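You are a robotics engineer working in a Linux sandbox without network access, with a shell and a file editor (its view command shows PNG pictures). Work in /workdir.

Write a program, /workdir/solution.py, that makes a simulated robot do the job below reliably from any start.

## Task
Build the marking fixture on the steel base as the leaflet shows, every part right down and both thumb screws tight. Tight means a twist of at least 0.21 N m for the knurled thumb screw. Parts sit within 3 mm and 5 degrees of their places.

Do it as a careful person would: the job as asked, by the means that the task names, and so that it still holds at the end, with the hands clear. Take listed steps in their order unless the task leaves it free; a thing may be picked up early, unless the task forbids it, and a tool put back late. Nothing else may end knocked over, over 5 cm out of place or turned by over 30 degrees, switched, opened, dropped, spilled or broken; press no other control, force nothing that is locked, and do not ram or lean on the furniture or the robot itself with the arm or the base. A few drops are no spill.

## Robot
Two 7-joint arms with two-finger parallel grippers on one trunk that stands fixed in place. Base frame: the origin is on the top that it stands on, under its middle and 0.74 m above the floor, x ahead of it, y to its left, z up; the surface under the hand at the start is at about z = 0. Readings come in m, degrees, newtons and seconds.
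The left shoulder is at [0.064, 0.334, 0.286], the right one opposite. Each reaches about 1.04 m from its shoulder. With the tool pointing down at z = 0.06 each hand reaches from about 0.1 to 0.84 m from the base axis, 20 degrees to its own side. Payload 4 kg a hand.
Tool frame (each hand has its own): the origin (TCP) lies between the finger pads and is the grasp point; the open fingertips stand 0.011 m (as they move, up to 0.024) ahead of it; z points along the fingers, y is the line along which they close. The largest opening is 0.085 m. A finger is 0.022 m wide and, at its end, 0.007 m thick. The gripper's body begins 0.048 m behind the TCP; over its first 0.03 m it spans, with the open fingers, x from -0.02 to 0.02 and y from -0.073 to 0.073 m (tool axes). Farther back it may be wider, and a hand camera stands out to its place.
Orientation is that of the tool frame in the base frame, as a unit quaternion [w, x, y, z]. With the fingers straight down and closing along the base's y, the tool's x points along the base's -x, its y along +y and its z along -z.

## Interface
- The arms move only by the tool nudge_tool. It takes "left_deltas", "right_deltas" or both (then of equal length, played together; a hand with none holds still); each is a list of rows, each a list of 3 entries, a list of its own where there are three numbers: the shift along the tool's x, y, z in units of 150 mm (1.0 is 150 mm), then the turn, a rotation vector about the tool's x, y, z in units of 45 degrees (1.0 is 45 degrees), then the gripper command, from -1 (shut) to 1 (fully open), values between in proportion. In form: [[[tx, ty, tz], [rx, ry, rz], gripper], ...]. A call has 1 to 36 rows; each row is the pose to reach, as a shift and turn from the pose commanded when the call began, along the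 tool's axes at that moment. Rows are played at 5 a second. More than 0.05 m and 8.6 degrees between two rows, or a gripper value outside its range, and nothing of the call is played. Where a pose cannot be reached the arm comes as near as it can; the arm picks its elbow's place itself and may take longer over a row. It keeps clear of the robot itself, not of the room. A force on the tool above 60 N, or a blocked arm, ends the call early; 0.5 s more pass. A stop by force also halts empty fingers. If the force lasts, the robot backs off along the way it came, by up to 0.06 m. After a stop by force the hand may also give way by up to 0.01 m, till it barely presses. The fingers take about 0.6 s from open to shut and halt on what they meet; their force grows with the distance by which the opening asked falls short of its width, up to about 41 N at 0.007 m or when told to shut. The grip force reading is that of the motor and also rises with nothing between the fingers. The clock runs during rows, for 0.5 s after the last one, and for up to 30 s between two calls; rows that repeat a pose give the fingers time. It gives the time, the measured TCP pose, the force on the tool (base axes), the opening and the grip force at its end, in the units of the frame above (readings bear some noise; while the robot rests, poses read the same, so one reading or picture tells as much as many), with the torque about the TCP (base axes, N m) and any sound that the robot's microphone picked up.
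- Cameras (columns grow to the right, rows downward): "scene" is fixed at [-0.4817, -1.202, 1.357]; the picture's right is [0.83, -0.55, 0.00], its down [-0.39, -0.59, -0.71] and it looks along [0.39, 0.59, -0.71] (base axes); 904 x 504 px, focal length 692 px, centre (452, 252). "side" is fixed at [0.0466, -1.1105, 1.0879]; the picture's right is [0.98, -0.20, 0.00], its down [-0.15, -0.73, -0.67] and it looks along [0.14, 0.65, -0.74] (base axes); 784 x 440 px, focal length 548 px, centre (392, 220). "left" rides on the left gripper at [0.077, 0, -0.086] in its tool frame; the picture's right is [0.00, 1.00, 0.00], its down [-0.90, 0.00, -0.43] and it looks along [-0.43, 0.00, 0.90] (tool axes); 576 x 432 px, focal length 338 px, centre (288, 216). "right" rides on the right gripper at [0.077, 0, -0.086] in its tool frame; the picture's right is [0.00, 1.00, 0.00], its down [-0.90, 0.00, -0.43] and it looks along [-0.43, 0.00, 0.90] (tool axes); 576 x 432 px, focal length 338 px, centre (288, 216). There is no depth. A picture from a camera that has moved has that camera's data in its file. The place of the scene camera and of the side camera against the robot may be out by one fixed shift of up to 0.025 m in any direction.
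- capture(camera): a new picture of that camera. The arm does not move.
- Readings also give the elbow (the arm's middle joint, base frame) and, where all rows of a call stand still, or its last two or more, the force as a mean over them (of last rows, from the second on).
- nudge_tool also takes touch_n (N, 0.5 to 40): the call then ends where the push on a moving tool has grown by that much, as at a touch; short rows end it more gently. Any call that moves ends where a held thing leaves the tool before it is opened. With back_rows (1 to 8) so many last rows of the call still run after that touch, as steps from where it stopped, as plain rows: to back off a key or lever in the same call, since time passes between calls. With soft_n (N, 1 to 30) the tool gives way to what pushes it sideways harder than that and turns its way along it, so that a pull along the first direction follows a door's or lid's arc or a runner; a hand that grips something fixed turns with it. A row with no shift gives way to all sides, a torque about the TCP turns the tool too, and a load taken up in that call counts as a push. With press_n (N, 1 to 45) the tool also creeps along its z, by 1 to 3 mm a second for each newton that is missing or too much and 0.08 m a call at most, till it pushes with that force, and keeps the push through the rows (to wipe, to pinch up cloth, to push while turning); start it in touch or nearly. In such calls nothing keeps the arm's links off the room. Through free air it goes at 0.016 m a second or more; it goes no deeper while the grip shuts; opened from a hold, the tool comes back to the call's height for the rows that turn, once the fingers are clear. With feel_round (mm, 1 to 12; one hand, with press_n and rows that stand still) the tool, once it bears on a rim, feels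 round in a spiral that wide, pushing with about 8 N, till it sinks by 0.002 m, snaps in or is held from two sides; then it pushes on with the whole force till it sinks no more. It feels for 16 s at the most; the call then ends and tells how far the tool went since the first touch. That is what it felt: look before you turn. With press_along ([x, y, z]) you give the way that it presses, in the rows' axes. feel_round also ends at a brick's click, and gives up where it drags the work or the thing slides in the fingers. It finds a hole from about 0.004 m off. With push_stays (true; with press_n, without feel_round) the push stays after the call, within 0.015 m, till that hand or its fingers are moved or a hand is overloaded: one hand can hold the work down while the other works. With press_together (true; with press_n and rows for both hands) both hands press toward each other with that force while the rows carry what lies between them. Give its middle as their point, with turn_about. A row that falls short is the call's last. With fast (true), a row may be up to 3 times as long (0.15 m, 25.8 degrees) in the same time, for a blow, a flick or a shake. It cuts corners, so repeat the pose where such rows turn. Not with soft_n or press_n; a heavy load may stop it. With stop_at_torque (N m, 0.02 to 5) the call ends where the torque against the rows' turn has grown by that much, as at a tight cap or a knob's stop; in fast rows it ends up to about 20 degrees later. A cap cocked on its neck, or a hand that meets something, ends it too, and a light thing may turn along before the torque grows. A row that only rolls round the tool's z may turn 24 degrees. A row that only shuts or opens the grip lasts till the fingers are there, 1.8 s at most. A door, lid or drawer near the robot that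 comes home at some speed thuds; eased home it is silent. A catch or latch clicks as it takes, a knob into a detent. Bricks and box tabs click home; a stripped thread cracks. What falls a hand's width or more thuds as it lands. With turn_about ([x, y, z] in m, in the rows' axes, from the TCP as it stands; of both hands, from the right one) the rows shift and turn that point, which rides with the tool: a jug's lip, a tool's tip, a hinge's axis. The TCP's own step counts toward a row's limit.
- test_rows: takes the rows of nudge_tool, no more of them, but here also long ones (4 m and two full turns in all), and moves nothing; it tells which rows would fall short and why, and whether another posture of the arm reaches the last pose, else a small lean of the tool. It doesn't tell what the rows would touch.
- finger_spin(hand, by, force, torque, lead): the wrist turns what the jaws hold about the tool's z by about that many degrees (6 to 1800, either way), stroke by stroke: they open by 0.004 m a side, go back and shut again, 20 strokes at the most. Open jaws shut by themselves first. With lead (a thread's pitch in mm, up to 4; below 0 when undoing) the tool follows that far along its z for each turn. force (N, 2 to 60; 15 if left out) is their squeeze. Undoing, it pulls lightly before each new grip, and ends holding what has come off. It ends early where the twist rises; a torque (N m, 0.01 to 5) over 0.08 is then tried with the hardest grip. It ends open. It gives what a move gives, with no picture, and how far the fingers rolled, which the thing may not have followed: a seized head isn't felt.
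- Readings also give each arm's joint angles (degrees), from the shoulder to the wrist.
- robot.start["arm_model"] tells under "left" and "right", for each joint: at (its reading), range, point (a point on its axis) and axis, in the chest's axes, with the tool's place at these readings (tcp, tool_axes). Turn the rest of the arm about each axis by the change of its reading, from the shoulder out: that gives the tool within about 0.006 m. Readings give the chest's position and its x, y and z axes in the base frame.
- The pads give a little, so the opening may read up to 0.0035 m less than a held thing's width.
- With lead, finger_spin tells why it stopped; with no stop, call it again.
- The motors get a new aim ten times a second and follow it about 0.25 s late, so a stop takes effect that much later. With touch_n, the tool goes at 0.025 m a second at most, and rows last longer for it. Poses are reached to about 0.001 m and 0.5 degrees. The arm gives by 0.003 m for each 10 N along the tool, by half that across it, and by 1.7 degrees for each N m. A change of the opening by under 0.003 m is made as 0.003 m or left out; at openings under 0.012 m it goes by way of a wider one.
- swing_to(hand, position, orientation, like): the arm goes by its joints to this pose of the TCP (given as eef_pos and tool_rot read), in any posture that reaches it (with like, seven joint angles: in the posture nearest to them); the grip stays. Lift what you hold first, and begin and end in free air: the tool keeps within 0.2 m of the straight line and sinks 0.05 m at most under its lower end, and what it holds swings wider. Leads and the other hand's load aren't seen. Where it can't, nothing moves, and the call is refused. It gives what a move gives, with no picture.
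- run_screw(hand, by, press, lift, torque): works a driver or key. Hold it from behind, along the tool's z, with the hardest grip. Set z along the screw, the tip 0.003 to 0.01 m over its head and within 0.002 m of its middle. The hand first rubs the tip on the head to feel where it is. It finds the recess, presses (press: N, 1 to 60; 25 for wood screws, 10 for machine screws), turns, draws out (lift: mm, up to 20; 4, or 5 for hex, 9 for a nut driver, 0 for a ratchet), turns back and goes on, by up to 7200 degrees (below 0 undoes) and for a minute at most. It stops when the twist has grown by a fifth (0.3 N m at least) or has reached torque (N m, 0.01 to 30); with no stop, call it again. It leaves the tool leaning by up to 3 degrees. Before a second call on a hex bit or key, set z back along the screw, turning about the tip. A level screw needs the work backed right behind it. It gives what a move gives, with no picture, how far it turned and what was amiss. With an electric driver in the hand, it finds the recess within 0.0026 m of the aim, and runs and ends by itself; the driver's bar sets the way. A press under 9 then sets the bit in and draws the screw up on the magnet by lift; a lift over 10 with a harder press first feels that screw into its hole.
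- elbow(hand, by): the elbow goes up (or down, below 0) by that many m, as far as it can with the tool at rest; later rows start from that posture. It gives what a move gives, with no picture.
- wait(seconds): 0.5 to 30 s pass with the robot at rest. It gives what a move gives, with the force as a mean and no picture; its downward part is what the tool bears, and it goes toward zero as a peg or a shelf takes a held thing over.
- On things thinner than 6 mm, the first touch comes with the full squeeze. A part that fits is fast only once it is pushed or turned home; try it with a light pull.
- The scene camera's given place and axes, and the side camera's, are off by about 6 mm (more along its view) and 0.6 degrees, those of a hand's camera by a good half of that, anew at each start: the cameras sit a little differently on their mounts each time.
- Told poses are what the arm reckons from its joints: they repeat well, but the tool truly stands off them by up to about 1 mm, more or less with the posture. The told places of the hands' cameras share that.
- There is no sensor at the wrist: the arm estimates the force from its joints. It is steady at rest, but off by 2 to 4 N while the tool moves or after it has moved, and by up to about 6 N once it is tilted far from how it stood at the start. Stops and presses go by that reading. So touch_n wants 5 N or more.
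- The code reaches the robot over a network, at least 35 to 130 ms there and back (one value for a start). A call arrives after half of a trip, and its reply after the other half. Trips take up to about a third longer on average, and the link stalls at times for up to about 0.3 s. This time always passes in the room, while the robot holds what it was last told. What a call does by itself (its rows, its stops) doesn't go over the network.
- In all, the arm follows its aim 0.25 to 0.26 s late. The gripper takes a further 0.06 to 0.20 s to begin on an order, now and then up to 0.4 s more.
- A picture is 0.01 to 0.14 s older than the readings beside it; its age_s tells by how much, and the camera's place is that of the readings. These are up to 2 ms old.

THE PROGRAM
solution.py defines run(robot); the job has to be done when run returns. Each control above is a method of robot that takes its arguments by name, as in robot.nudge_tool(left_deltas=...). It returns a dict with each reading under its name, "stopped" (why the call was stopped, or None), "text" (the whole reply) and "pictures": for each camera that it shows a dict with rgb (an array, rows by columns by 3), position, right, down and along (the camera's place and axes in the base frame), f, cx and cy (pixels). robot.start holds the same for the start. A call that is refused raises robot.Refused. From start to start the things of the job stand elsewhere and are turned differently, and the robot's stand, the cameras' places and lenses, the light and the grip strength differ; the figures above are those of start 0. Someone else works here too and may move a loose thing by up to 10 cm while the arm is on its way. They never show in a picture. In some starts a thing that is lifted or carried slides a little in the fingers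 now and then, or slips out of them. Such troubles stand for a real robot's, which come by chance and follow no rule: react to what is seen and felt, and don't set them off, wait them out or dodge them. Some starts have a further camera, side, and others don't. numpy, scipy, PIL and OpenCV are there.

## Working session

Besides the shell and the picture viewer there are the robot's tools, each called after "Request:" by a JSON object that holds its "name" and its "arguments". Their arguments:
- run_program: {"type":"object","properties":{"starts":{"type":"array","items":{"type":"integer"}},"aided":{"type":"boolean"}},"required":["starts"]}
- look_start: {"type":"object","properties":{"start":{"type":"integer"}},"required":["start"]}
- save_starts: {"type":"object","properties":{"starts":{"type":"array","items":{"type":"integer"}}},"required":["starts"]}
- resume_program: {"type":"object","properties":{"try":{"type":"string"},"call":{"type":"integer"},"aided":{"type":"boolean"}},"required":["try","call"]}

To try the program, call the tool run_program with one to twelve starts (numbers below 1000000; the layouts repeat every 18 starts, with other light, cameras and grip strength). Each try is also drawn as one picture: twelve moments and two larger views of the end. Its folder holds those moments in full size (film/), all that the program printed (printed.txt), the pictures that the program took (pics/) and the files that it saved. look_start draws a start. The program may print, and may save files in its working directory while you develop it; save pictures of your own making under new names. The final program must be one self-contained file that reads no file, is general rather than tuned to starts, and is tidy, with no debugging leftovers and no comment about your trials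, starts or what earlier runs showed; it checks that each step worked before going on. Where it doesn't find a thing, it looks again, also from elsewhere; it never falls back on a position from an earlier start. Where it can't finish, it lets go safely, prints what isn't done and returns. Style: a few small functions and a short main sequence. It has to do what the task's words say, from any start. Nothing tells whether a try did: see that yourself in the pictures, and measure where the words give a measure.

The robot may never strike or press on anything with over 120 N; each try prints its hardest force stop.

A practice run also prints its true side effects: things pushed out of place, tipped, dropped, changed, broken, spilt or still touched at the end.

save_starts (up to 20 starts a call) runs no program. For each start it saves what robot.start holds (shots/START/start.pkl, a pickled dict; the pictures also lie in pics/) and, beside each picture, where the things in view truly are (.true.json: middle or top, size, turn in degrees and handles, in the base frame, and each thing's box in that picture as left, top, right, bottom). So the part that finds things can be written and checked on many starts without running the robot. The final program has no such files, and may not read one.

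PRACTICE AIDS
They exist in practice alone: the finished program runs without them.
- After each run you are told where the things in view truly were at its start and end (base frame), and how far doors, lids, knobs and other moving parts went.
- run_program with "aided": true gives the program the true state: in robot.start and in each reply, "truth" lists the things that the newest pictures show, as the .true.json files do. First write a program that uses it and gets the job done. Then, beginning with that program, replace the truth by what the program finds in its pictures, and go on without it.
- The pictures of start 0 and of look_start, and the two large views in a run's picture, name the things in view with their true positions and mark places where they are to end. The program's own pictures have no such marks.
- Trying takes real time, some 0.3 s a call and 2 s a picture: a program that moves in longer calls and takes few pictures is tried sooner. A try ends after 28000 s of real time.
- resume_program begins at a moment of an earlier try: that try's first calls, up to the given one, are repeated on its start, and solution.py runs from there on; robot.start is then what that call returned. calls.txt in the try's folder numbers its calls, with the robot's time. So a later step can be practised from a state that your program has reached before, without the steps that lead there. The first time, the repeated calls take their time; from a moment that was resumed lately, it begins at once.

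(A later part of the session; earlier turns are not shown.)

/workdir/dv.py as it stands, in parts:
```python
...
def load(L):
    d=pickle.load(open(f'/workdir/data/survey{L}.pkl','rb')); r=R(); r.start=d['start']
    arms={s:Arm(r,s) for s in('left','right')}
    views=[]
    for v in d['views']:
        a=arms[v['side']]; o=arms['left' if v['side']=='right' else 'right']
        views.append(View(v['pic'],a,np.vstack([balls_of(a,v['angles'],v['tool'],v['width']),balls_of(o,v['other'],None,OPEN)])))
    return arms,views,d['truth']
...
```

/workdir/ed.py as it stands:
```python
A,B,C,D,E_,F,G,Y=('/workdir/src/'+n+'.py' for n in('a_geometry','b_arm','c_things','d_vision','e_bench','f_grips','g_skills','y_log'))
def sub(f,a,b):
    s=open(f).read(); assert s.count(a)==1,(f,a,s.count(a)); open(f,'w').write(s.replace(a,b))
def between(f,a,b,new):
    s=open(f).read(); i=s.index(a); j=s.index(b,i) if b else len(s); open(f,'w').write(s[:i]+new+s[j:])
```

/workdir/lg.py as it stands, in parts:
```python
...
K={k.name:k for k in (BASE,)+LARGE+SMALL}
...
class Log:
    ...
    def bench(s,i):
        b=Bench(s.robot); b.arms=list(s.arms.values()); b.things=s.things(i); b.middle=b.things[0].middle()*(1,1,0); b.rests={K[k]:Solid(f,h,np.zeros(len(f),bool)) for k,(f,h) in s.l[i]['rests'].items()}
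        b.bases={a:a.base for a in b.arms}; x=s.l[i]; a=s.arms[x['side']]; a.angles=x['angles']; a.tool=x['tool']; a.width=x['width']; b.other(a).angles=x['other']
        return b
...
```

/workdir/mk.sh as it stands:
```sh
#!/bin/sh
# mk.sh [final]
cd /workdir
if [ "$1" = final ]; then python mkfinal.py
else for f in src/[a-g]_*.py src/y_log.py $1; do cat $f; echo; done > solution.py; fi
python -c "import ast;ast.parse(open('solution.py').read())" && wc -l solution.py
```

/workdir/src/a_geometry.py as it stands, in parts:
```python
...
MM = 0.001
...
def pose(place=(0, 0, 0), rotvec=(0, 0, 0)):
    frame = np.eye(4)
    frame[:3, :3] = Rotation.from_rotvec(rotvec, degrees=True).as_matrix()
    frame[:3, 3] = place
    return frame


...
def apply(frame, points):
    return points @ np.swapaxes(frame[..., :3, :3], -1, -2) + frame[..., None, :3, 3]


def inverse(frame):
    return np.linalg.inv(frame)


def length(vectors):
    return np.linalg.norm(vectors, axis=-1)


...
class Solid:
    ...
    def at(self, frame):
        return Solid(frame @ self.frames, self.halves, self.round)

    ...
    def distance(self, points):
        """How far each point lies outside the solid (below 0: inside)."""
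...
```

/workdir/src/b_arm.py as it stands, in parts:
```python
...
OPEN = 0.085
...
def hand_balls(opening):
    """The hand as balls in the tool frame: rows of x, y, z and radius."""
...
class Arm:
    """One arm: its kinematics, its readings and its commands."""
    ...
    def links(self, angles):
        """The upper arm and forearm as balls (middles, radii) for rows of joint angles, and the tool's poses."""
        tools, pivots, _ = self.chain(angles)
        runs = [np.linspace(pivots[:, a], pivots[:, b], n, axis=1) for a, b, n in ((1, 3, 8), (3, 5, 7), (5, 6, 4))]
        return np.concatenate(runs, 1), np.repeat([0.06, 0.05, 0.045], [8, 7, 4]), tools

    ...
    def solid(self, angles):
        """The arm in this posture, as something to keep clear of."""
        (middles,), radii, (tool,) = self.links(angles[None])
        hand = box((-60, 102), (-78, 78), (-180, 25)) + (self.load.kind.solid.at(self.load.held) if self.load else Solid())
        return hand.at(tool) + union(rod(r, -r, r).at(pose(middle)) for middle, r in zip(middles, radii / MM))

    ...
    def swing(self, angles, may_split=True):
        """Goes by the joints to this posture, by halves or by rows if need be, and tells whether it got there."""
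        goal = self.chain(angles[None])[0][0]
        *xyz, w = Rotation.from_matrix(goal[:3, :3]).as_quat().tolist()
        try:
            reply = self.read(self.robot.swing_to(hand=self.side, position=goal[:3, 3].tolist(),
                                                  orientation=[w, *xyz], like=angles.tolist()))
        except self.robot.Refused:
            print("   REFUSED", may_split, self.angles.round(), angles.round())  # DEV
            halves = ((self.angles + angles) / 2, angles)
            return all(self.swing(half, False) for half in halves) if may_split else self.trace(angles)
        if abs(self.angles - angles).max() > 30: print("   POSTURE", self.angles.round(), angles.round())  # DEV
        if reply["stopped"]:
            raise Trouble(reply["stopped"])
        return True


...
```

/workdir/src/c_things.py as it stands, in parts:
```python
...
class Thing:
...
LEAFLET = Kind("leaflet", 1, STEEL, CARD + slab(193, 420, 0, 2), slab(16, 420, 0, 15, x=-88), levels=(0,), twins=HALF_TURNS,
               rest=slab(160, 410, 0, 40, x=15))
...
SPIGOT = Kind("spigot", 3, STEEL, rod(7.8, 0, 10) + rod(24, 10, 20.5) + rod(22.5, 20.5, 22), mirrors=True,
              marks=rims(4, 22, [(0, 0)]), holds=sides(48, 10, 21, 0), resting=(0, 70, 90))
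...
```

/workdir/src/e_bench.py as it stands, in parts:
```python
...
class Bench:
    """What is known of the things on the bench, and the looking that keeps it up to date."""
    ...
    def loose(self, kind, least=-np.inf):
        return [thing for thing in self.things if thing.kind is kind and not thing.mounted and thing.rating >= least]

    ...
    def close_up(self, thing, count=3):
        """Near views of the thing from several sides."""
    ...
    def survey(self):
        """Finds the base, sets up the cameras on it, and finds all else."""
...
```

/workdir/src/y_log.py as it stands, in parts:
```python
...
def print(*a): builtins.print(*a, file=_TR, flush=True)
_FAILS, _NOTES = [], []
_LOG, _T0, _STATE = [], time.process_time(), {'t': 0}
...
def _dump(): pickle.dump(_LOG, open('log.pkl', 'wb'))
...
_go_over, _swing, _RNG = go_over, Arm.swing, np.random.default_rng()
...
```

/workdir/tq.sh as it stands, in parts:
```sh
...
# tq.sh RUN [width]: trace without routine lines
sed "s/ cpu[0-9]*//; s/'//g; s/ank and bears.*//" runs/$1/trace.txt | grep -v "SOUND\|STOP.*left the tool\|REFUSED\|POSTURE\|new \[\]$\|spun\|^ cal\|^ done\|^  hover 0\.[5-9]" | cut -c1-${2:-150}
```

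```bash
cd /workdir && sed "s/ cpu[0-9]*//; s/'//g; s/ank and bears.*//" runs/043_start107/trace.txt | sed -n '224,234p;264,274p' | cut -c1-200; for a in "024_start53 77" "026_start58 131" "040_start89 161" "043_start107 54"; do set -- $a; echo "== $a"; sed "s/ cpu[0-9]*//; s/'//g; s/ank and bears.*//" runs/$1/trace.txt | awk -v n=$2 '{ if (match($0,/ v[0-9]+\]/)) v=substr($0,RSTART+2,RLENGTH-3)+0; if (v>=n-4 && v<=n+1) print }' | cut -c1-170 | head -24; done
```

```text
 update [t3745 v305] 3 new []
 update [t3775 v308] 3 new []
 lead spigot [ 515 -238   14] t0 h-6 r0.51
 update [t3813 v311] 3 new []
 lead spigot [ 521 -198   22] t61 h179 r0.50
 update [t3846 v314] 3 new []
 lead spigot [ 657 -253   14] t15 h-4 r0.47
   STOP [<genexpr>, travel] stopped (right hand): the force on the tool passed its limit at 60 N (the readings are from after the stop); the commanded pose is
spigot: stopped (right hand): the force on the tool passed its limit at 60 N (the readings are from after the stop); the commanded pose is now the measured one
 lead spigot [ 657 -253   14] t15 h-4 r0.47
 update [t3887 v317] 3 new []
 update [t4492 v372] 3 new [spigot [510 167  24] t62 h157 r0.58]
 update [t4526 v375] 3 new []
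 lead spigot [653 136  57] t103 h-94 r0.54
 update [t4560 v378] 3 new []
 lead spigot [603 188  24] t90 h7 r0.49
 update [t4595 v381] 3 new [] doubt [pin [384 184   6] t90 h-12 r0.51]
 lead spigot [ 744 -132   11] t180 h179 r0.44
   STOP [<genexpr>, travel] stopped (right hand): the force on the tool passed its limit at 78 N (the readings are from after the stop); the commanded pose is
spigot: stopped (right hand): the force on the tool passed its limit at 78 N (the readings are from after the stop); the commanded pose is now the measured one
 lead spigot [ 744 -132   11] t180 h179 r0.44
 update [t4640 v383] 2 new []
== 024_start53 77
STEP spigot (-28, 0) [t1159 v74]
 update [t1190 v77] 3 new []
 lead spigot [724  26  24] t90 h42 r0.48
== 026_start58 131
 update [t1805 v127] 3 new [spigot [680 232  11] t180 h177 r0.77]
 update [t1842 v130] 3 new [spigot [680 232  11] t180 h-177 r0.78]
 part spigot [680 232  11] t180 h-177 r0.78 err [ 0.6  1.9 -0. ] true t180 y48.0
 move [t1842 v130] ASIDE C2.33 left g1.01 c1.08/0.25 lean60/30
  hover 0.07 [-0.2 -0.3  0. ]
   STOP rise stopped in row 1 (left hand): the arm was blocked (upper arm on something outside); the commanded pose is now the measured one
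spigot: the spigot is not where it was
== 040_start89 161
 update [t2902 v157] 3 new [pin [ 564 -384   19] t0 h-0 r0.76]
 update [t2939 v160] 3 new [pin [ 564 -383   19] t0 h0 r0.77]
 part pin [ 564 -383   19] t0 h0 r0.77 err [-0.2 -0.   0. ] true t0 y-45.0
 move [t2939 v160] direct C0.79 right g0.60 c0.03/0.16 lean5/5
  hover 0.66 [ 0.8 -1.4 -0.1]
  press {feel_round: 4} [-0.7  1.2  9.3] [ 0.9 -1.3  9.1] 
  press {} [-0.7  1.3  9.3] [ 0.6 -1.7 11. ] 
  press {feel_round: 6} [-5.3  1.1  9. ] [-1.4 -2.9  9.3] 
  press {} [-5.2  1.3  9. ] [-1.2 -2.6  8.9] 
  press {feel_round: 8} [-1.3 -5.5  9.1] [ 3.4 -0.1  7.8] 
  press {} [-1.4 -5.6  9. ] [3.2 0.1 9.6] 
brass pin: the brass pin does not go in
   STOP [<genexpr>, travel] stopped (right hand): the held thing left the tool; the commanded pose is now the measured one
   SOUND [heard: thud]
brass pin: stopped (right hand): the held thing left the tool; the commanded pose is now the measured one
  LOST at [ 0.417 -0.088  0.193] from [ 0.565 -0.384 -0.   ] 0.0
 lead pin [426 -83  19] t0 h0 r0.00
== 043_start107 54
 update [t640 v52] 3 new [plate [399 296  17] t0 h95 r1.02]
 part plate [399 296  17] t0 h95 r1.02 err [ 0.7 -1.  -0.3] true t0 y5.0
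 move [t640 v52] direct C1.29 left g1.25 c0.03/0.01 lean0/0
  hover 0.96 [-0.1  0.1  0.3]
  DEV DROP at [0.37  0.19  0.144]
nest plate: dev drop
  LOST at [0.37  0.191 0.123] from [0.399 0.296 0.012] 0.0
 lead plate [370 190   5] t0 h0 r0.00
```

```bash
cd /workdir && awk '$2>=3843 && $2<=3875' runs/043_start107/calls.txt | tr '\n' ';'; echo; awk '$2>=4593 && $2<=4640' runs/043_start107/calls.txt | tr '\n' ';'; ls runs/043_start107 | head -20; cat runs/043_start107/printed.txt | head; OMP_NUM_THREADS=1 python - <<'E'
from lg import *
L=Log('043_start107')
for i in (313,314,315,316,380,381,382):
    x=L.l[i]; print(i,x['t'],x['side'],x['angles'].round(),x['tool'][:3,3].round(3),x['tool'][:3,2].round(2),x['other'].round())
print([(n,f[:3,3].round(3)) for n,f,r,m in L.l[380]['things'] if n=='leaflet'])
E
```

```text
1263 3845.2 s swing_to;1264 3846.3 s wait;1265 3846.4 s capture;1266 3857.6 s swing_to;1267 3859.4 s swing_to;1268 3863.6 s swing_to;1269 3866.2 s swing_to;1270 3867.3 s wait;1271 3867.4 s capture;1272 3873.2 s swing_to;
1509 4593.6 s swing_to;1510 4594.7 s wait;1511 4594.8 s capture;1512 4612.7 s swing_to;1513 4617.3 s swing_to;1514 4622.4 s swing_to;1515 4626.4 s swing_to;1516 4629.5 s swing_to;1517 4630.6 s wait;1518 4630.7 s capture;1519 4633.0 s swing_to;1520 4637.3 s swing_to;1521 4638.7 s swing_to;1522 4639.8 s wait;1523 4639.9 s capture;calls.txt
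film
film.png
log.pkl
pics
printed.txt
solution.py
trace.txt
view120.png
view121.png
view122.png
view123.png
view124.png
view125.png
view126.png
view127.png
view128.png
view129.png
view130.png
view131.png
END [t6010 v521 cpu1033] ['spigot'] ['DROP dowel', 'aside dowel', 'aside dowel', 'DROP plate', 'aside screw', 'aside screw', 'DROP spigot', 'aside spigot']
313 3846.3 right [ 23.  29.  -4. 101.  16.  45.  25.] [ 0.508 -0.163  0.151] [ 0.17 -0.09 -0.98] [ -0. -30.   0.  55.  -0.  95.   0.]
314 3867.3 right [  -3.   60.    8.   42.  -23.   93. -150.] [ 0.661 -0.302  0.141] [-0.22  0.3  -0.93] [ -0. -30.   0.  55.  -0.  95.   0.]
315 3877.0 right [ -2.  41.   1.  80. -16.  52. -21.] [ 0.658 -0.295  0.144] [ 0.17  0.2  -0.97] [ -0. -30.   0.  55.  -0.  95.   0.]
316 3886.9 right [ -7.  61.  -7.  40. -15.  90.  93.] [ 0.681 -0.277  0.146] [-0.17  0.36 -0.92] [ -0. -30.   0.  55.  -0.  95.   0.]
380 4594.7 left [-20.  34. -23. 106. -26.  32. 149.] [0.558 0.228 0.143] [ 0.23 -0.43 -0.87] [  1. -30.  -0.  55.   1.  95.  -0.]
381 4630.6 right [-17.  52.  -9.  68. -48.  61.  77.] [ 0.73  -0.249  0.181] [ 0.27  0.69 -0.67] [ -0. -30.   0.  55.  -1.  95.   0.]
382 4639.8 right [18. 45. -1. 54.  2. 63. 11.] [ 0.733 -0.108  0.244] [ 0.31  0.08 -0.95] [ -0. -30.   0.  55.  -1.  95.   0.]
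[('leaflet', array([ 0.606, -0.038,  0.001]))]
```

```bash
cd /workdir && cat > src/z_looks.py <<'E'
_SW = []
_swing2 = Arm.swing
def swing(self, angles, may_split=True):
    a0 = self.angles
    try: return _swing2(self, angles, may_split)
    finally: _SW.append(dict(side=self.side, a0=a0, goal=angles, a1=self.angles, force=self.force, t=_STATE['t'], n=_STATE.get('n')))
Arm.swing = swing
def _run(robot):
    b = Bench(robot); b.survey(); _dump()
    def view(arm):
        r = robot.capture(camera='scene'); tr = [y for y in r['truth'] if y['name'] == 'fixture leaflet']
        if tr:
            c = np.array(tr[0]['centre']); 
            if 'c' in _STATE and length(c - _STATE['c']) > 0.0015:
                print('LEAFLET MOVED', c - _STATE['c'], len(_SW)); _NOTES.append('leaf'); b.loose(LEAFLET)[0].frame[:3, 3] += c - _STATE['c']
            _STATE['c'] = c
        _SW.append(dict(leaf=_STATE.get('c')))
        return None
    b.view = view; view(None)
    for n in range(40):
        _STATE['n'] = n
        p = b.middle + (_RNG.uniform(0.2, 0.49), _RNG.uniform(-0.45, 0.45), 0.012)
        try: print(n, p.round(3), len(b.close_up(Thing(SPIGOT, pose(p)))))
        except Trouble as e:
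            print('HIT', n, len(_SW), e, _SW[-1]); _NOTES.append('hit')
            for cam in ('scene', _SW[-1]['side']): cv2.imwrite(f'hit{len(_SW)}_{cam}.png', robot.capture(camera=cam)['pictures'][cam]['rgb'][..., ::-1])
    pickle.dump(_SW, open('sw.pkl', 'wb'))
E
python - <<'E'
from ed import *
sub(B,'''        except self.robot.Refused:
            print("   REFUSED", may_split, self.angles.round(), angles.round())  # DEV
''','''        except self.robot.Refused:
            print("   REFUSED", may_split, self.angles.round(), angles.round(), __import__("sys").exc_info()[1])  # DEV
''')
E
./mk.sh src/z_looks.py
```

```text
1739 solution.py
```

Request:
{"name": "run_program", "arguments": {"starts": [107,108,106], "aided": true}}

```text
start 107: the program ran to its end; ended at 531 s after 175 calls; force stops 0; side effects: none; picture: runs/044_start107/film.png
truly, at the start (base frame, m): blue nest plate middle [0.398, 0.297, 0.017], turned 5.0 degrees; dowel pin middle [0.218, -0.369, 0.015], turned 79.0 degrees; grooved post middle [0.413, -0.281, 0.046], turned -57.0 degrees; dowel pin middle [0.125, -0.181, 0.015], turned 51.0 degrees; grooved post middle [0.446, -0.331, 0.046], turned 123.0 degrees; round spigot middle [0.207, 0.538, 0.011], turned 134.0 degrees; brass stop pin middle [0.391, 0.203, 0.019], turned 75.0 degrees; round spigot middle [0.59, 0.485, 0.011], turned 157.0 degrees; brass stop pin middle [0.3, 0.514, 0.019], turned 12.0 degrees; round spigot middle [0.18, 0.305, 0.011], turned 38.0 degrees; brass stop pin middle [0.511, 0.448, 0.019], turned -126.0 degrees; orange beam shield middle [0.341, -0.182, 0.049], turned -90.0 degrees; knurled thumb screw middle [0.346, -0.325, 0.024], turned -57.0 degrees; knurled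 thumb screw middle [0.373, -0.421, 0.017], turned -43.0 degrees; plate rest middle [0.398, 0.297, 0.006], turned -85.0 degrees; fixture leaflet middle [0.603, -0.037, 0.133], turned -87.0 degrees
truly, at the end (base frame, m): blue nest plate middle [0.398, 0.297, 0.017], turned 5.0 degrees; dowel pin middle [0.218, -0.369, 0.015], turned 79.0 degrees; grooved post middle [0.413, -0.281, 0.046], turned -57.0 degrees; dowel pin middle [0.125, -0.181, 0.015], turned 51.0 degrees; grooved post middle [0.446, -0.331, 0.046], turned 123.0 degrees; round spigot middle [0.207, 0.538, 0.011], turned 134.0 degrees; brass stop pin middle [0.391, 0.203, 0.019], turned 75.0 degrees; round spigot middle [0.59, 0.485, 0.011], turned 157.0 degrees; brass stop pin middle [0.3, 0.514, 0.019], turned 12.0 degrees; round spigot middle [0.18, 0.305, 0.011], turned 38.0 degrees; brass stop pin middle [0.511, 0.448, 0.019], turned -126.0 degrees; orange beam shield middle [0.341, -0.182, 0.049], turned -90.0 degrees; knurled thumb screw middle [0.346, -0.325, 0.024], turned -57.0 degrees; knurled thumb screw middle [0.373, -0.421, 0.017], turned -43.0 degrees; fixture leaflet middle [0.589, -0.031, 0.133], turned -87.0 degrees; shield rest middle [0.341, -0.182, 0.01], turned -90.0 degrees
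END [t530 v22 cpu60] ['CRASH'] ['leaf', 'leaf', 'leaf', 'hit']

start 108: the program ran to its end; ended at 1309 s after 394 calls; force stops 0; side effects: none; picture: runs/044_start108/film.png
truly, at the start (base frame, m): blue nest plate middle [0.277, 0.09, 0.017], turned 0.0 degrees; dowel pin middle [0.377, -0.485, 0.015], turned 65.0 degrees; grooved post middle [0.326, -0.48, 0.046], turned -97.0 degrees; dowel pin middle [0.411, -0.445, 0.015], turned 156.0 degrees; grooved post middle [0.319, -0.54, 0.046], turned 83.0 degrees; round spigot middle [0.525, 0.17, 0.011], turned 135.0 degrees; brass stop pin middle [0.233, 0.045, 0.016], turned 46.0 degrees; round spigot middle [0.025, 0.191, 0.011], turned 48.0 degrees; brass stop pin middle [0.396, 0.002, 0.019], turned -173.0 degrees; round spigot middle [0.226, 0.387, 0.011], turned 27.0 degrees; brass stop pin middle [0.057, 0.067, 0.019], turned 24.0 degrees; orange beam shield middle [0.272, -0.391, 0.049], turned -90.0 degrees; knurled thumb screw middle [0.445, -0.578, 0.014], turned -154.0 degrees; knurled thumb screw middle [0.223, -0.646, 0.014], turned 79.0 degrees; fixture leaflet middle [0.598, -0.145, 0.133], turned -90.0 degrees; shield rest middle [0.272, -0.391, 0.01], turned -90.0 degrees
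truly, at the end (base frame, m): blue nest plate middle [0.277, 0.09, 0.017], turned 0.0 degrees; dowel pin middle [0.377, -0.485, 0.015], turned 65.0 degrees; grooved post middle [0.326, -0.48, 0.046], turned -97.0 degrees; dowel pin middle [0.411, -0.445, 0.015], turned 156.0 degrees; grooved post middle [0.319, -0.54, 0.046], turned 83.0 degrees; round spigot middle [0.525, 0.17, 0.011], turned 135.0 degrees; brass stop pin middle [0.233, 0.045, 0.016], turned 46.0 degrees; round spigot middle [0.025, 0.191, 0.011], turned 48.0 degrees; brass stop pin middle [0.396, 0.002, 0.019], turned -173.0 degrees; round spigot middle [0.226, 0.387, 0.011], turned 27.0 degrees; brass stop pin middle [0.057, 0.067, 0.019], turned 24.0 degrees; orange beam shield middle [0.272, -0.391, 0.049], turned -90.0 degrees; knurled thumb screw middle [0.445, -0.578, 0.014], turned -154.0 degrees; knurled thumb screw middle [0.223, -0.646, 0.014], turned 79.0 degrees; fixture leaflet middle [0.598, -0.145, 0.133], turned -90.0 degrees; plate rest middle [0.277, 0.09, 0.006], turned -90.0 degrees
END [t1309 v22 cpu89] [] []

start 106: the program ran to its end; ended at 1157 s after 382 calls; force stops 0; side effects: none; picture: runs/044_start106/film.png
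truly, at the start (base frame, m): blue nest plate middle [0.273, 0.255, 0.017], turned -3.0 degrees; dowel pin middle [0.059, -0.243, 0.015], turned 167.0 degrees; grooved post middle [0.41, -0.333, 0.046], turned -93.0 degrees; dowel pin middle [0.397, -0.447, 0.015], turned -18.0 degrees; grooved post middle [0.407, -0.393, 0.046], turned 87.0 degrees; round spigot middle [0.182, 0.474, 0.011], turned -137.0 degrees; brass stop pin middle [0.248, 0.504, 0.019], turned 7.0 degrees; round spigot middle [0.465, 0.524, 0.011], turned 39.0 degrees; brass stop pin middle [0.39, 0.189, 0.019], turned -148.0 degrees; round spigot middle [0.399, 0.052, 0.011], turned -172.0 degrees; brass stop pin middle [0.42, 0.463, 0.019], turned 144.0 degrees; orange beam shield middle [0.267, -0.226, 0.049], turned -91.0 degrees; knurled thumb screw middle [0.511, -0.4, 0.014], turned -180.0 degrees; knurled thumb screw middle [0.478, -0.482, 0.014], turned -30.0 degrees; fixture leaflet middle [0.595, 0.038, 0.133], turned -88.0 degrees; shield rest middle [0.267, -0.226, 0.01], turned -91.0 degrees
truly, at the end (base frame, m): blue nest plate middle [0.273, 0.255, 0.017], turned -3.0 degrees; dowel pin middle [0.059, -0.243, 0.015], turned 167.0 degrees; grooved post middle [0.41, -0.333, 0.046], turned -93.0 degrees; dowel pin middle [0.397, -0.447, 0.015], turned -18.0 degrees; grooved post middle [0.407, -0.393, 0.046], turned 87.0 degrees; round spigot middle [0.182, 0.474, 0.011], turned -137.0 degrees; brass stop pin middle [0.248, 0.504, 0.019], turned 7.0 degrees; round spigot middle [0.465, 0.524, 0.011], turned 39.0 degrees; brass stop pin middle [0.39, 0.189, 0.019], turned -148.0 degrees; round spigot middle [0.399, 0.052, 0.011], turned -172.0 degrees; brass stop pin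 middle [0.42, 0.463, 0.019], turned 144.0 degrees; orange beam shield middle [0.267, -0.226, 0.049], turned -91.0 degrees; knurled thumb screw middle [0.511, -0.4, 0.014], turned -180.0 degrees; knurled thumb screw middle [0.478, -0.482, 0.014], turned -30.0 degrees; fixture leaflet middle [0.584, 0.032, 0.133], turned -85.0 degrees; shield rest middle [0.267, -0.226, 0.01], turned -91.0 degrees
END [t1157 v22 cpu84] [] ['leaf', 'leaf', 'leaf']
```

```bash
cd /workdir; grep -h "HIT\|MOVED\|STOP\|POSTURE" runs/044_start*/trace.txt | cut -c1-420; grep -h REFUSED runs/044_start*/trace.txt | sed 's/.*\] //' | cut -c1-150 | sed 's/[0-9.]\+/N/g' | sort | uniq -c
```

```text
LEAFLET MOVED [ 0.    -0.003  0.   ] 38
LEAFLET MOVED [-0.002 -0.003  0.   ] 215
LEAFLET MOVED [-0.008  0.001  0.   ] 264
LEAFLET MOVED [-0.006 -0.001  0.   ] 119
LEAFLET MOVED [-0.005  0.001  0.   ] 123
LEAFLET MOVED [-0.003  0.006  0.   ] 128
HIT 12 129 the right arm cannot get out of the way {'leaf': array([ 0.589, -0.031,  0.133])}
      2 it found no way there; nothing moved
```

```bash
cd /workdir && cat > t_sw.py <<'E'
from lg import *
run=sys.argv[1]; L=Log(run); b=L.bench(len(L.l)-1); SW=pickle.load(open(L.dir+'/sw.pkl','rb'))
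lf=[Thing(K[n],f) for n,f,r,m in L.l[-1]['things'] if n=='leaflet'][0]; print(lf.frame.round(3))
prev=None; grp=[]; c0=None; rows=[]
for i,s in enumerate(SW):
    if 'leaf' in s:
        if c0 is None: c0=s['leaf']; prev=c0
        sol=lf.kind.solid.at(pose(prev-c0)@lf.frame); moved=length(s['leaf']-prev)>0.0015
        for j,w in grp:
            a=L.arms[w['side']]; A=np.linspace(w['a0'],w['a1'],60); m,r,T=a.links(A); hb=hand_balls(OPEN)
            gl=sol.distance(m)-r; P=apply(T,hb[:,:3]); gh=sol.distance(P)-hb[:,3]
            k=np.unravel_index(gh.argmin(),gh.shape); kl=np.unravel_index(gl.argmin(),gl.shape)
            loc=apply(inverse(pose(prev-c0)@lf.frame),P[k][None])[0]
            rows.append((min(gl.min(),gh.min()),moved,f"{'MOVED' if moved else '     '} {j} {w['side'][0]} links {gl.min()/MM:.0f} at {kl[0]} ball {kl[1]} | hand {gh.min()/MM:.0f} at {k[0]} {(hb[k[1]]/MM).round()} loc {(loc/MM).round()} {w['a0'].round()} {w['a1'].round()} off {abs(w['a1']-w['goal']).max():.0f}"))
        prev=s['leaf']; grp=[]
    else: grp.append((i,s))
for g,mv,t in sorted(rows):
    if (mv and g<0.1) or g<0.016: print(t)
print(np.percentile([abs(s['a1']-s['goal']).max() for s in SW if 'a1' in s],[50,90,99,100]))
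E
OMP_NUM_THREADS=1 python t_sw.py 044_start106 | cut -c1-230
```

```text
[[ 0.999 -0.048  0.     0.595]
 [ 0.048  0.999 -0.     0.039]
 [-0.     0.     1.     0.001]
 [ 0.     0.     0.     1.   ]]Traceback (most recent call last):
  File "/workdir/t_sw.py", line 8, in <module>
    sol=lf.kind.solid.at(pose(prev-c0)@lf.frame); moved=length(s['leaf']-prev)>0.0015
                              ~~~~^~~
TypeError: unsupported operand type(s) for -: 'NoneType' and 'NoneType'
```

```bash
cd /workdir && sed -i "s/^for i,s in enumerate(SW):/for i,s in enumerate(SW):\n    if 'leaf' in s and s['leaf'] is None: continue/" t_sw.py && OMP_NUM_THREADS=1 python t_sw.py 044_start106 | cut -c1-230
```

```text
[[ 0.999 -0.048  0.     0.595]
 [ 0.048  0.999 -0.     0.039]
 [-0.     0.     1.     0.001]
 [ 0.     0.     0.     1.   ]]
MOVED 37 l links 94 at 59 ball 18 | hand -1 at 53 [11. 46. 10.  0.] loc [ 36. 208. 262.] [-16.  -0.  -1.  68. -43.  78.  85.] [-20.  50.  -6.  67. -42.  79.  85.] off 1
      39 l links 97 at 0 ball 18 | hand 1 at 11 [11. 50. 10.  0.] loc [ 33. 211. 253.] [-20.  50.  -6.  67. -42.  79.  85.] [-21.  30.  -8.  67. -41.  78.  84.] off 2
MOVED 214 l links 6 at 59 ball 18 | hand 1 at 15 [11. 56.  3.  0.] loc [ -7. 209. 172.] [-24.  41.  -6.  95. -64.  57. 125.] [-12.  43. -15.  80. -16.  51. 151.] off 1
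      310 l links 76 at 51 ball 18 | hand 1 at 36 [11. 56.  3.  0.] loc [ 11. 211. 211.] [-16.  30.  -6.  83. -30.  69. 115.] [-13.  46.   2.  79. -40.  64.  59.] off 0
MOVED 261 l links 35 at 0 ball 18 | hand 3 at 21 [11. 50. 10.  0.] loc [ 30. 211. 242.] [ -7.  47.   2.  69. -47.  74. 153.] [ -8.  43.  17.  45. -45. 107. 120.] off 5
      259 l links 34 at 59 ball 18 | hand 3 at 59 [  7.  64. -37.  12.] loc [ 22. 220. 207.] [-20.  -6.  28.  51. -32.  95.  92.] [ -7.  47.   2.  69. -47.  74. 153.] off 1
      134 l links 106 at 59 ball 18 | hand 4 at 43 [-11.  50.  10.   0.] loc [  4. 213. 207.] [ -8.   4.  -4. 126. -90.  27.  75.] [  1.  24.   5. 125. -97.   7.  46.] off 2
      133 l links 79 at 0 ball 18 | hand 5 at 24 [ 11. -42.  10.   0.] loc [ 18. 215. 231.] [ -6.  27.  -3. 108. -24.  30. 132.] [ -8.   4.  -4. 126. -90.  27.  75.] off 1
      71 l links 66 at 24 ball 18 | hand 6 at 41 [  7.  64. -37.  12.] loc [ 17. 227. 215.] [-11.  30.  -9.  87. -19.  51. 140.] [ -8.  40.   8.  88. -45.  50.  37.] off 0
      216 l links 9 at 0 ball 18 | hand 6 at 0 [   0.    0. -125.   41.] loc [ 49. 256. 263.] [-12.  43. -15.  80. -16.  51. 151.] [ -1. -30.   0.  55.  -0.  95.   0.] off 1
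      300 l links 15 at 59 ball 18 | hand 6 at 59 [  62.  -28. -160.   22.] loc [ 28. 226. 288.] [  20.   32.   17.   60.   14.   73. -170.] [  20.   53.   16.   60.   14.   73. -170.] off 1
      302 l links 15 at 0 ball 18 | hand 6 at 0 [  62.  -28. -160.   22.] loc [ 28. 226. 288.] [  20.   53.   16.   60.   14.   73. -170.] [ -5.  36.   2.  88.   2.  39. -89.] off 1
      312 l links 71 at 59 ball 18 | hand 8 at 21 [  7.  64. -37.  12.] loc [ 13. 229. 196.] [-13.  46.   2.  79. -40.  64.  59.] [-23.  43. -15.  88. -34.  53. 108.] off 0
      314 l links 71 at 1 ball 18 | hand 8 at 0 [  82.    0. -102.   22.] loc [ 42. 238. 277.] [-23.  43. -15.  88. -34.  53. 108.] [ -0. -30.   0.  55.  -1.  95.   1.] off 1
      307 l links 54 at 59 ball 18 | hand 9 at 59 [  7. -60. -62.  12.] loc [ 38. 224. 227.] [-21.  30.   5.  95. -17.  41.  98.] [-24.  37. -21.  99. -26.  39. 153.] off 2
      309 l links 54 at 0 ball 18 | hand 9 at 0 [  7. -60. -62.  12.] loc [ 38. 224. 227.] [-24.  37. -21.  99. -26.  39. 153.] [-16.  30.  -6.  83. -30.  69. 115.] off 2
MOVED 213 l links 98 at 0 ball 18 | hand 10 at 59 [11. 56.  3.  0.] loc [ 14. 218. 202.] [-25.  48.  -7.  97. -69.  52. 135.] [-24.  41.  -6.  95. -64.  57. 125.] off 0
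      73 l links 83 at 1 ball 18 | hand 11 at 5 [ -7.  64. -37.  12.] loc [ 55. 226. 272.] [ -8.  40.   8.  88. -45.  50.  37.] [ -0. -30.   0.  55.  -0.  95.   0.] off 0
      222 r links 126 at 53 ball 18 | hand 12 at 56 [ 11. -50.  10.   0.] loc [ -46. -113.  129.] [ 12.  15.   8. 111. -13.  62.  21.] [  58.   41.    5.  120.   93.   47. -153.] off 2
      65 l links 48 at 59 ball 18 | hand 13 at 58 [  7. -58. -75.  12.] loc [ 49. 226. 241.] [   6.   42.   16.   50.    5.   91. -101.] [   0.   50.    8.   59.  -19.   78. -151.] off 1
      67 l links 48 at 0 ball 18 | hand 13 at 0 [  7. -58. -75.  12.] loc [ 50. 224. 239.] [   0.   50.    8.   59.  -19.   78. -151.] [-18.  30.   5.  61.  -9.  79.   4.] off 1
      304 l links 35 at 59 ball 18 | hand 13 at 59 [  62.   28. -160.   22.] loc [ 58. 220. 295.] [ -5.  36.   2.  88.   2.  39. -89.] [ 1. 37. -5. 90. 22. 36. 30.] off 1
      306 l links 35 at 0 ball 18 | hand 13 at 0 [  62.   28. -160.   22.] loc [ 58. 220. 295.] [ 1. 37. -5. 90. 22. 36. 30.] [-21.  30.   5.  95. -17.  41.  98.] off 1
      151 r links 105 at 59 ball 18 | hand 14 at 59 [ 11. -42.  10.   0.] loc [ -50. -175.  125.] [ -3.  24. -12. 135.  24. -32.  -2.] [  0.  37.  -8. 137.  20. -46.   6.] off 1
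      153 r links 105 at 0 ball 18 | hand 14 at 0 [ 11. -42.  10.   0.] loc [ -50. -175.  125.] [  0.  37.  -8. 137.  20. -46.   6.] [ -1.  22.  -8. 137.  20. -46.   7.] off 1
      208 l links 79 at 59 ball 18 | hand 14 at 19 [  82.    0. -102.   22.] loc [ 30. 245. 266.] [ -8.  36.  -2.  87. -12.  54. 166.] [ -7.  38.  -4.  82.   0.  56. -87.] off 1
      143 l links 99 at 36 ball 18 | hand 14 at 50 [11. 50. 10.  0.] loc [-19. 220. 175.] [  3.  21.   8.  95. -30.  64.  60.] [  0.  29.  16. 106. -41.  45.  23.] off 1
      70 l links 42 at 0 ball 18 | hand 14 at 54 [  7. -50. -37.  11.] loc [ 62. 222. 267.] [-13.  36. -11.  93. -20.  40. 143.] [-11.  30.  -9.  87. -19.  51. 140.] off 1
      224 r links 129 at 0 ball 18 | hand 14 at 0 [ 11. -50.  10.   0.] loc [-50. -78. 126.] [  58.   41.    5.  120.   93.   47. -153.] [  57.   31.    3.  118.   83.   48. -137.] off 1
      321 r links 67 at 0 ball 18 | hand 15 at 4 [  82.    0. -102.   22.] loc [ -10. -161.  253.] [ 35.  43.  -2.  79.  22.  76. -70.] [-16.  10. -49. 118.  20.  26.   4.] off 2
      140 l links 61 at 59 ball 18 | hand 15 at 59 [  82.    0. -102.   22.] loc [-11. 182. 252.] [ 29.  21.   7. 112.  -1.  43.  99.] [  4.  35.   9.  95. -30.  64.  60.] off 1
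      142 l links 61 at 0 ball 18 | hand 15 at 0 [  82.    0. -102.   22.] loc [-11. 182. 252.] [  4.  35.   9.  95. -30.  64.  60.] [  3.  21.   8.  95. -30.  64.  60.] off 1
      322 r links 125 at 39 ball 18 | hand 15 at 43 [ 11. -50.  10.   0.] loc [  17. -217.  256.] [-16.  10. -49. 118.  20.  26.   4.] [-42.  31. -44. 117.  30. -17.  20.] off 1
      149 l links 126 at 6 ball 18 | hand 15 at 4 [11. 50. 10.  0.] loc [  1. 208. 228.] [  4.  18.   5. 133. -97.   7.  45.] [ -0. -30.   0.  55.  -0.  95.   0.] off 0
      136 l links 106 at 0 ball 18 | hand 16 at 14 [-11.  56.   3.   0.] loc [-26. 222. 164.] [  1.  24.   5. 125. -97.   7.  46.] [  6.  12.   3. 140. -78.  12.  36.] off 2
      319 r links 67 at 59 ball 18 | hand 16 at 59 [  82.    0. -102.   22.] loc [ -12. -159.  252.] [  16.   24.    2.  106.   -4.   47. -116.] [ 35.  43.  -2.  79.  22.  76. -70.] off 1
      168 r links 130 at 59 ball 18 | hand 16 at 59 [ 11. -50.  10.   0.] loc [ 34. -32. 283.] [  0. -30.  -0.  55.   0.  95.   0.] [32. 41. -2. 49. 16. 74. 28.] off 0
      170 r links 130 at 0 ball 18 | hand 16 at 0 [ 11. -50.  10.   0.] loc [ 34. -32. 283.] [32. 41. -2. 49. 16. 74. 28.] [  6.  10.   4.  99. -19.  31. -25.] off 2
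MOVED 36 l links 129 at 15 ball 18 | hand 17 at 17 [ 11. -50.  10.   0.] loc [ 21. 198. 272.] [ 16.  16. -10. 141. -34. -29.  -6.] [-16.  -0.  -1.  68. -43.  78.  85.] off 4
MOVED 263 l links 136 at 59 ball 18 | hand 40 at 59 [11. 42. 10.  0.] loc [  0. -52. 281.] [  0. -30.   0.  55.   0.  95.   0.] [37. 33. -1. 67. 19. 61. 21.] off 1
[1.0228 2.7075 4.6903 5.9481]
```

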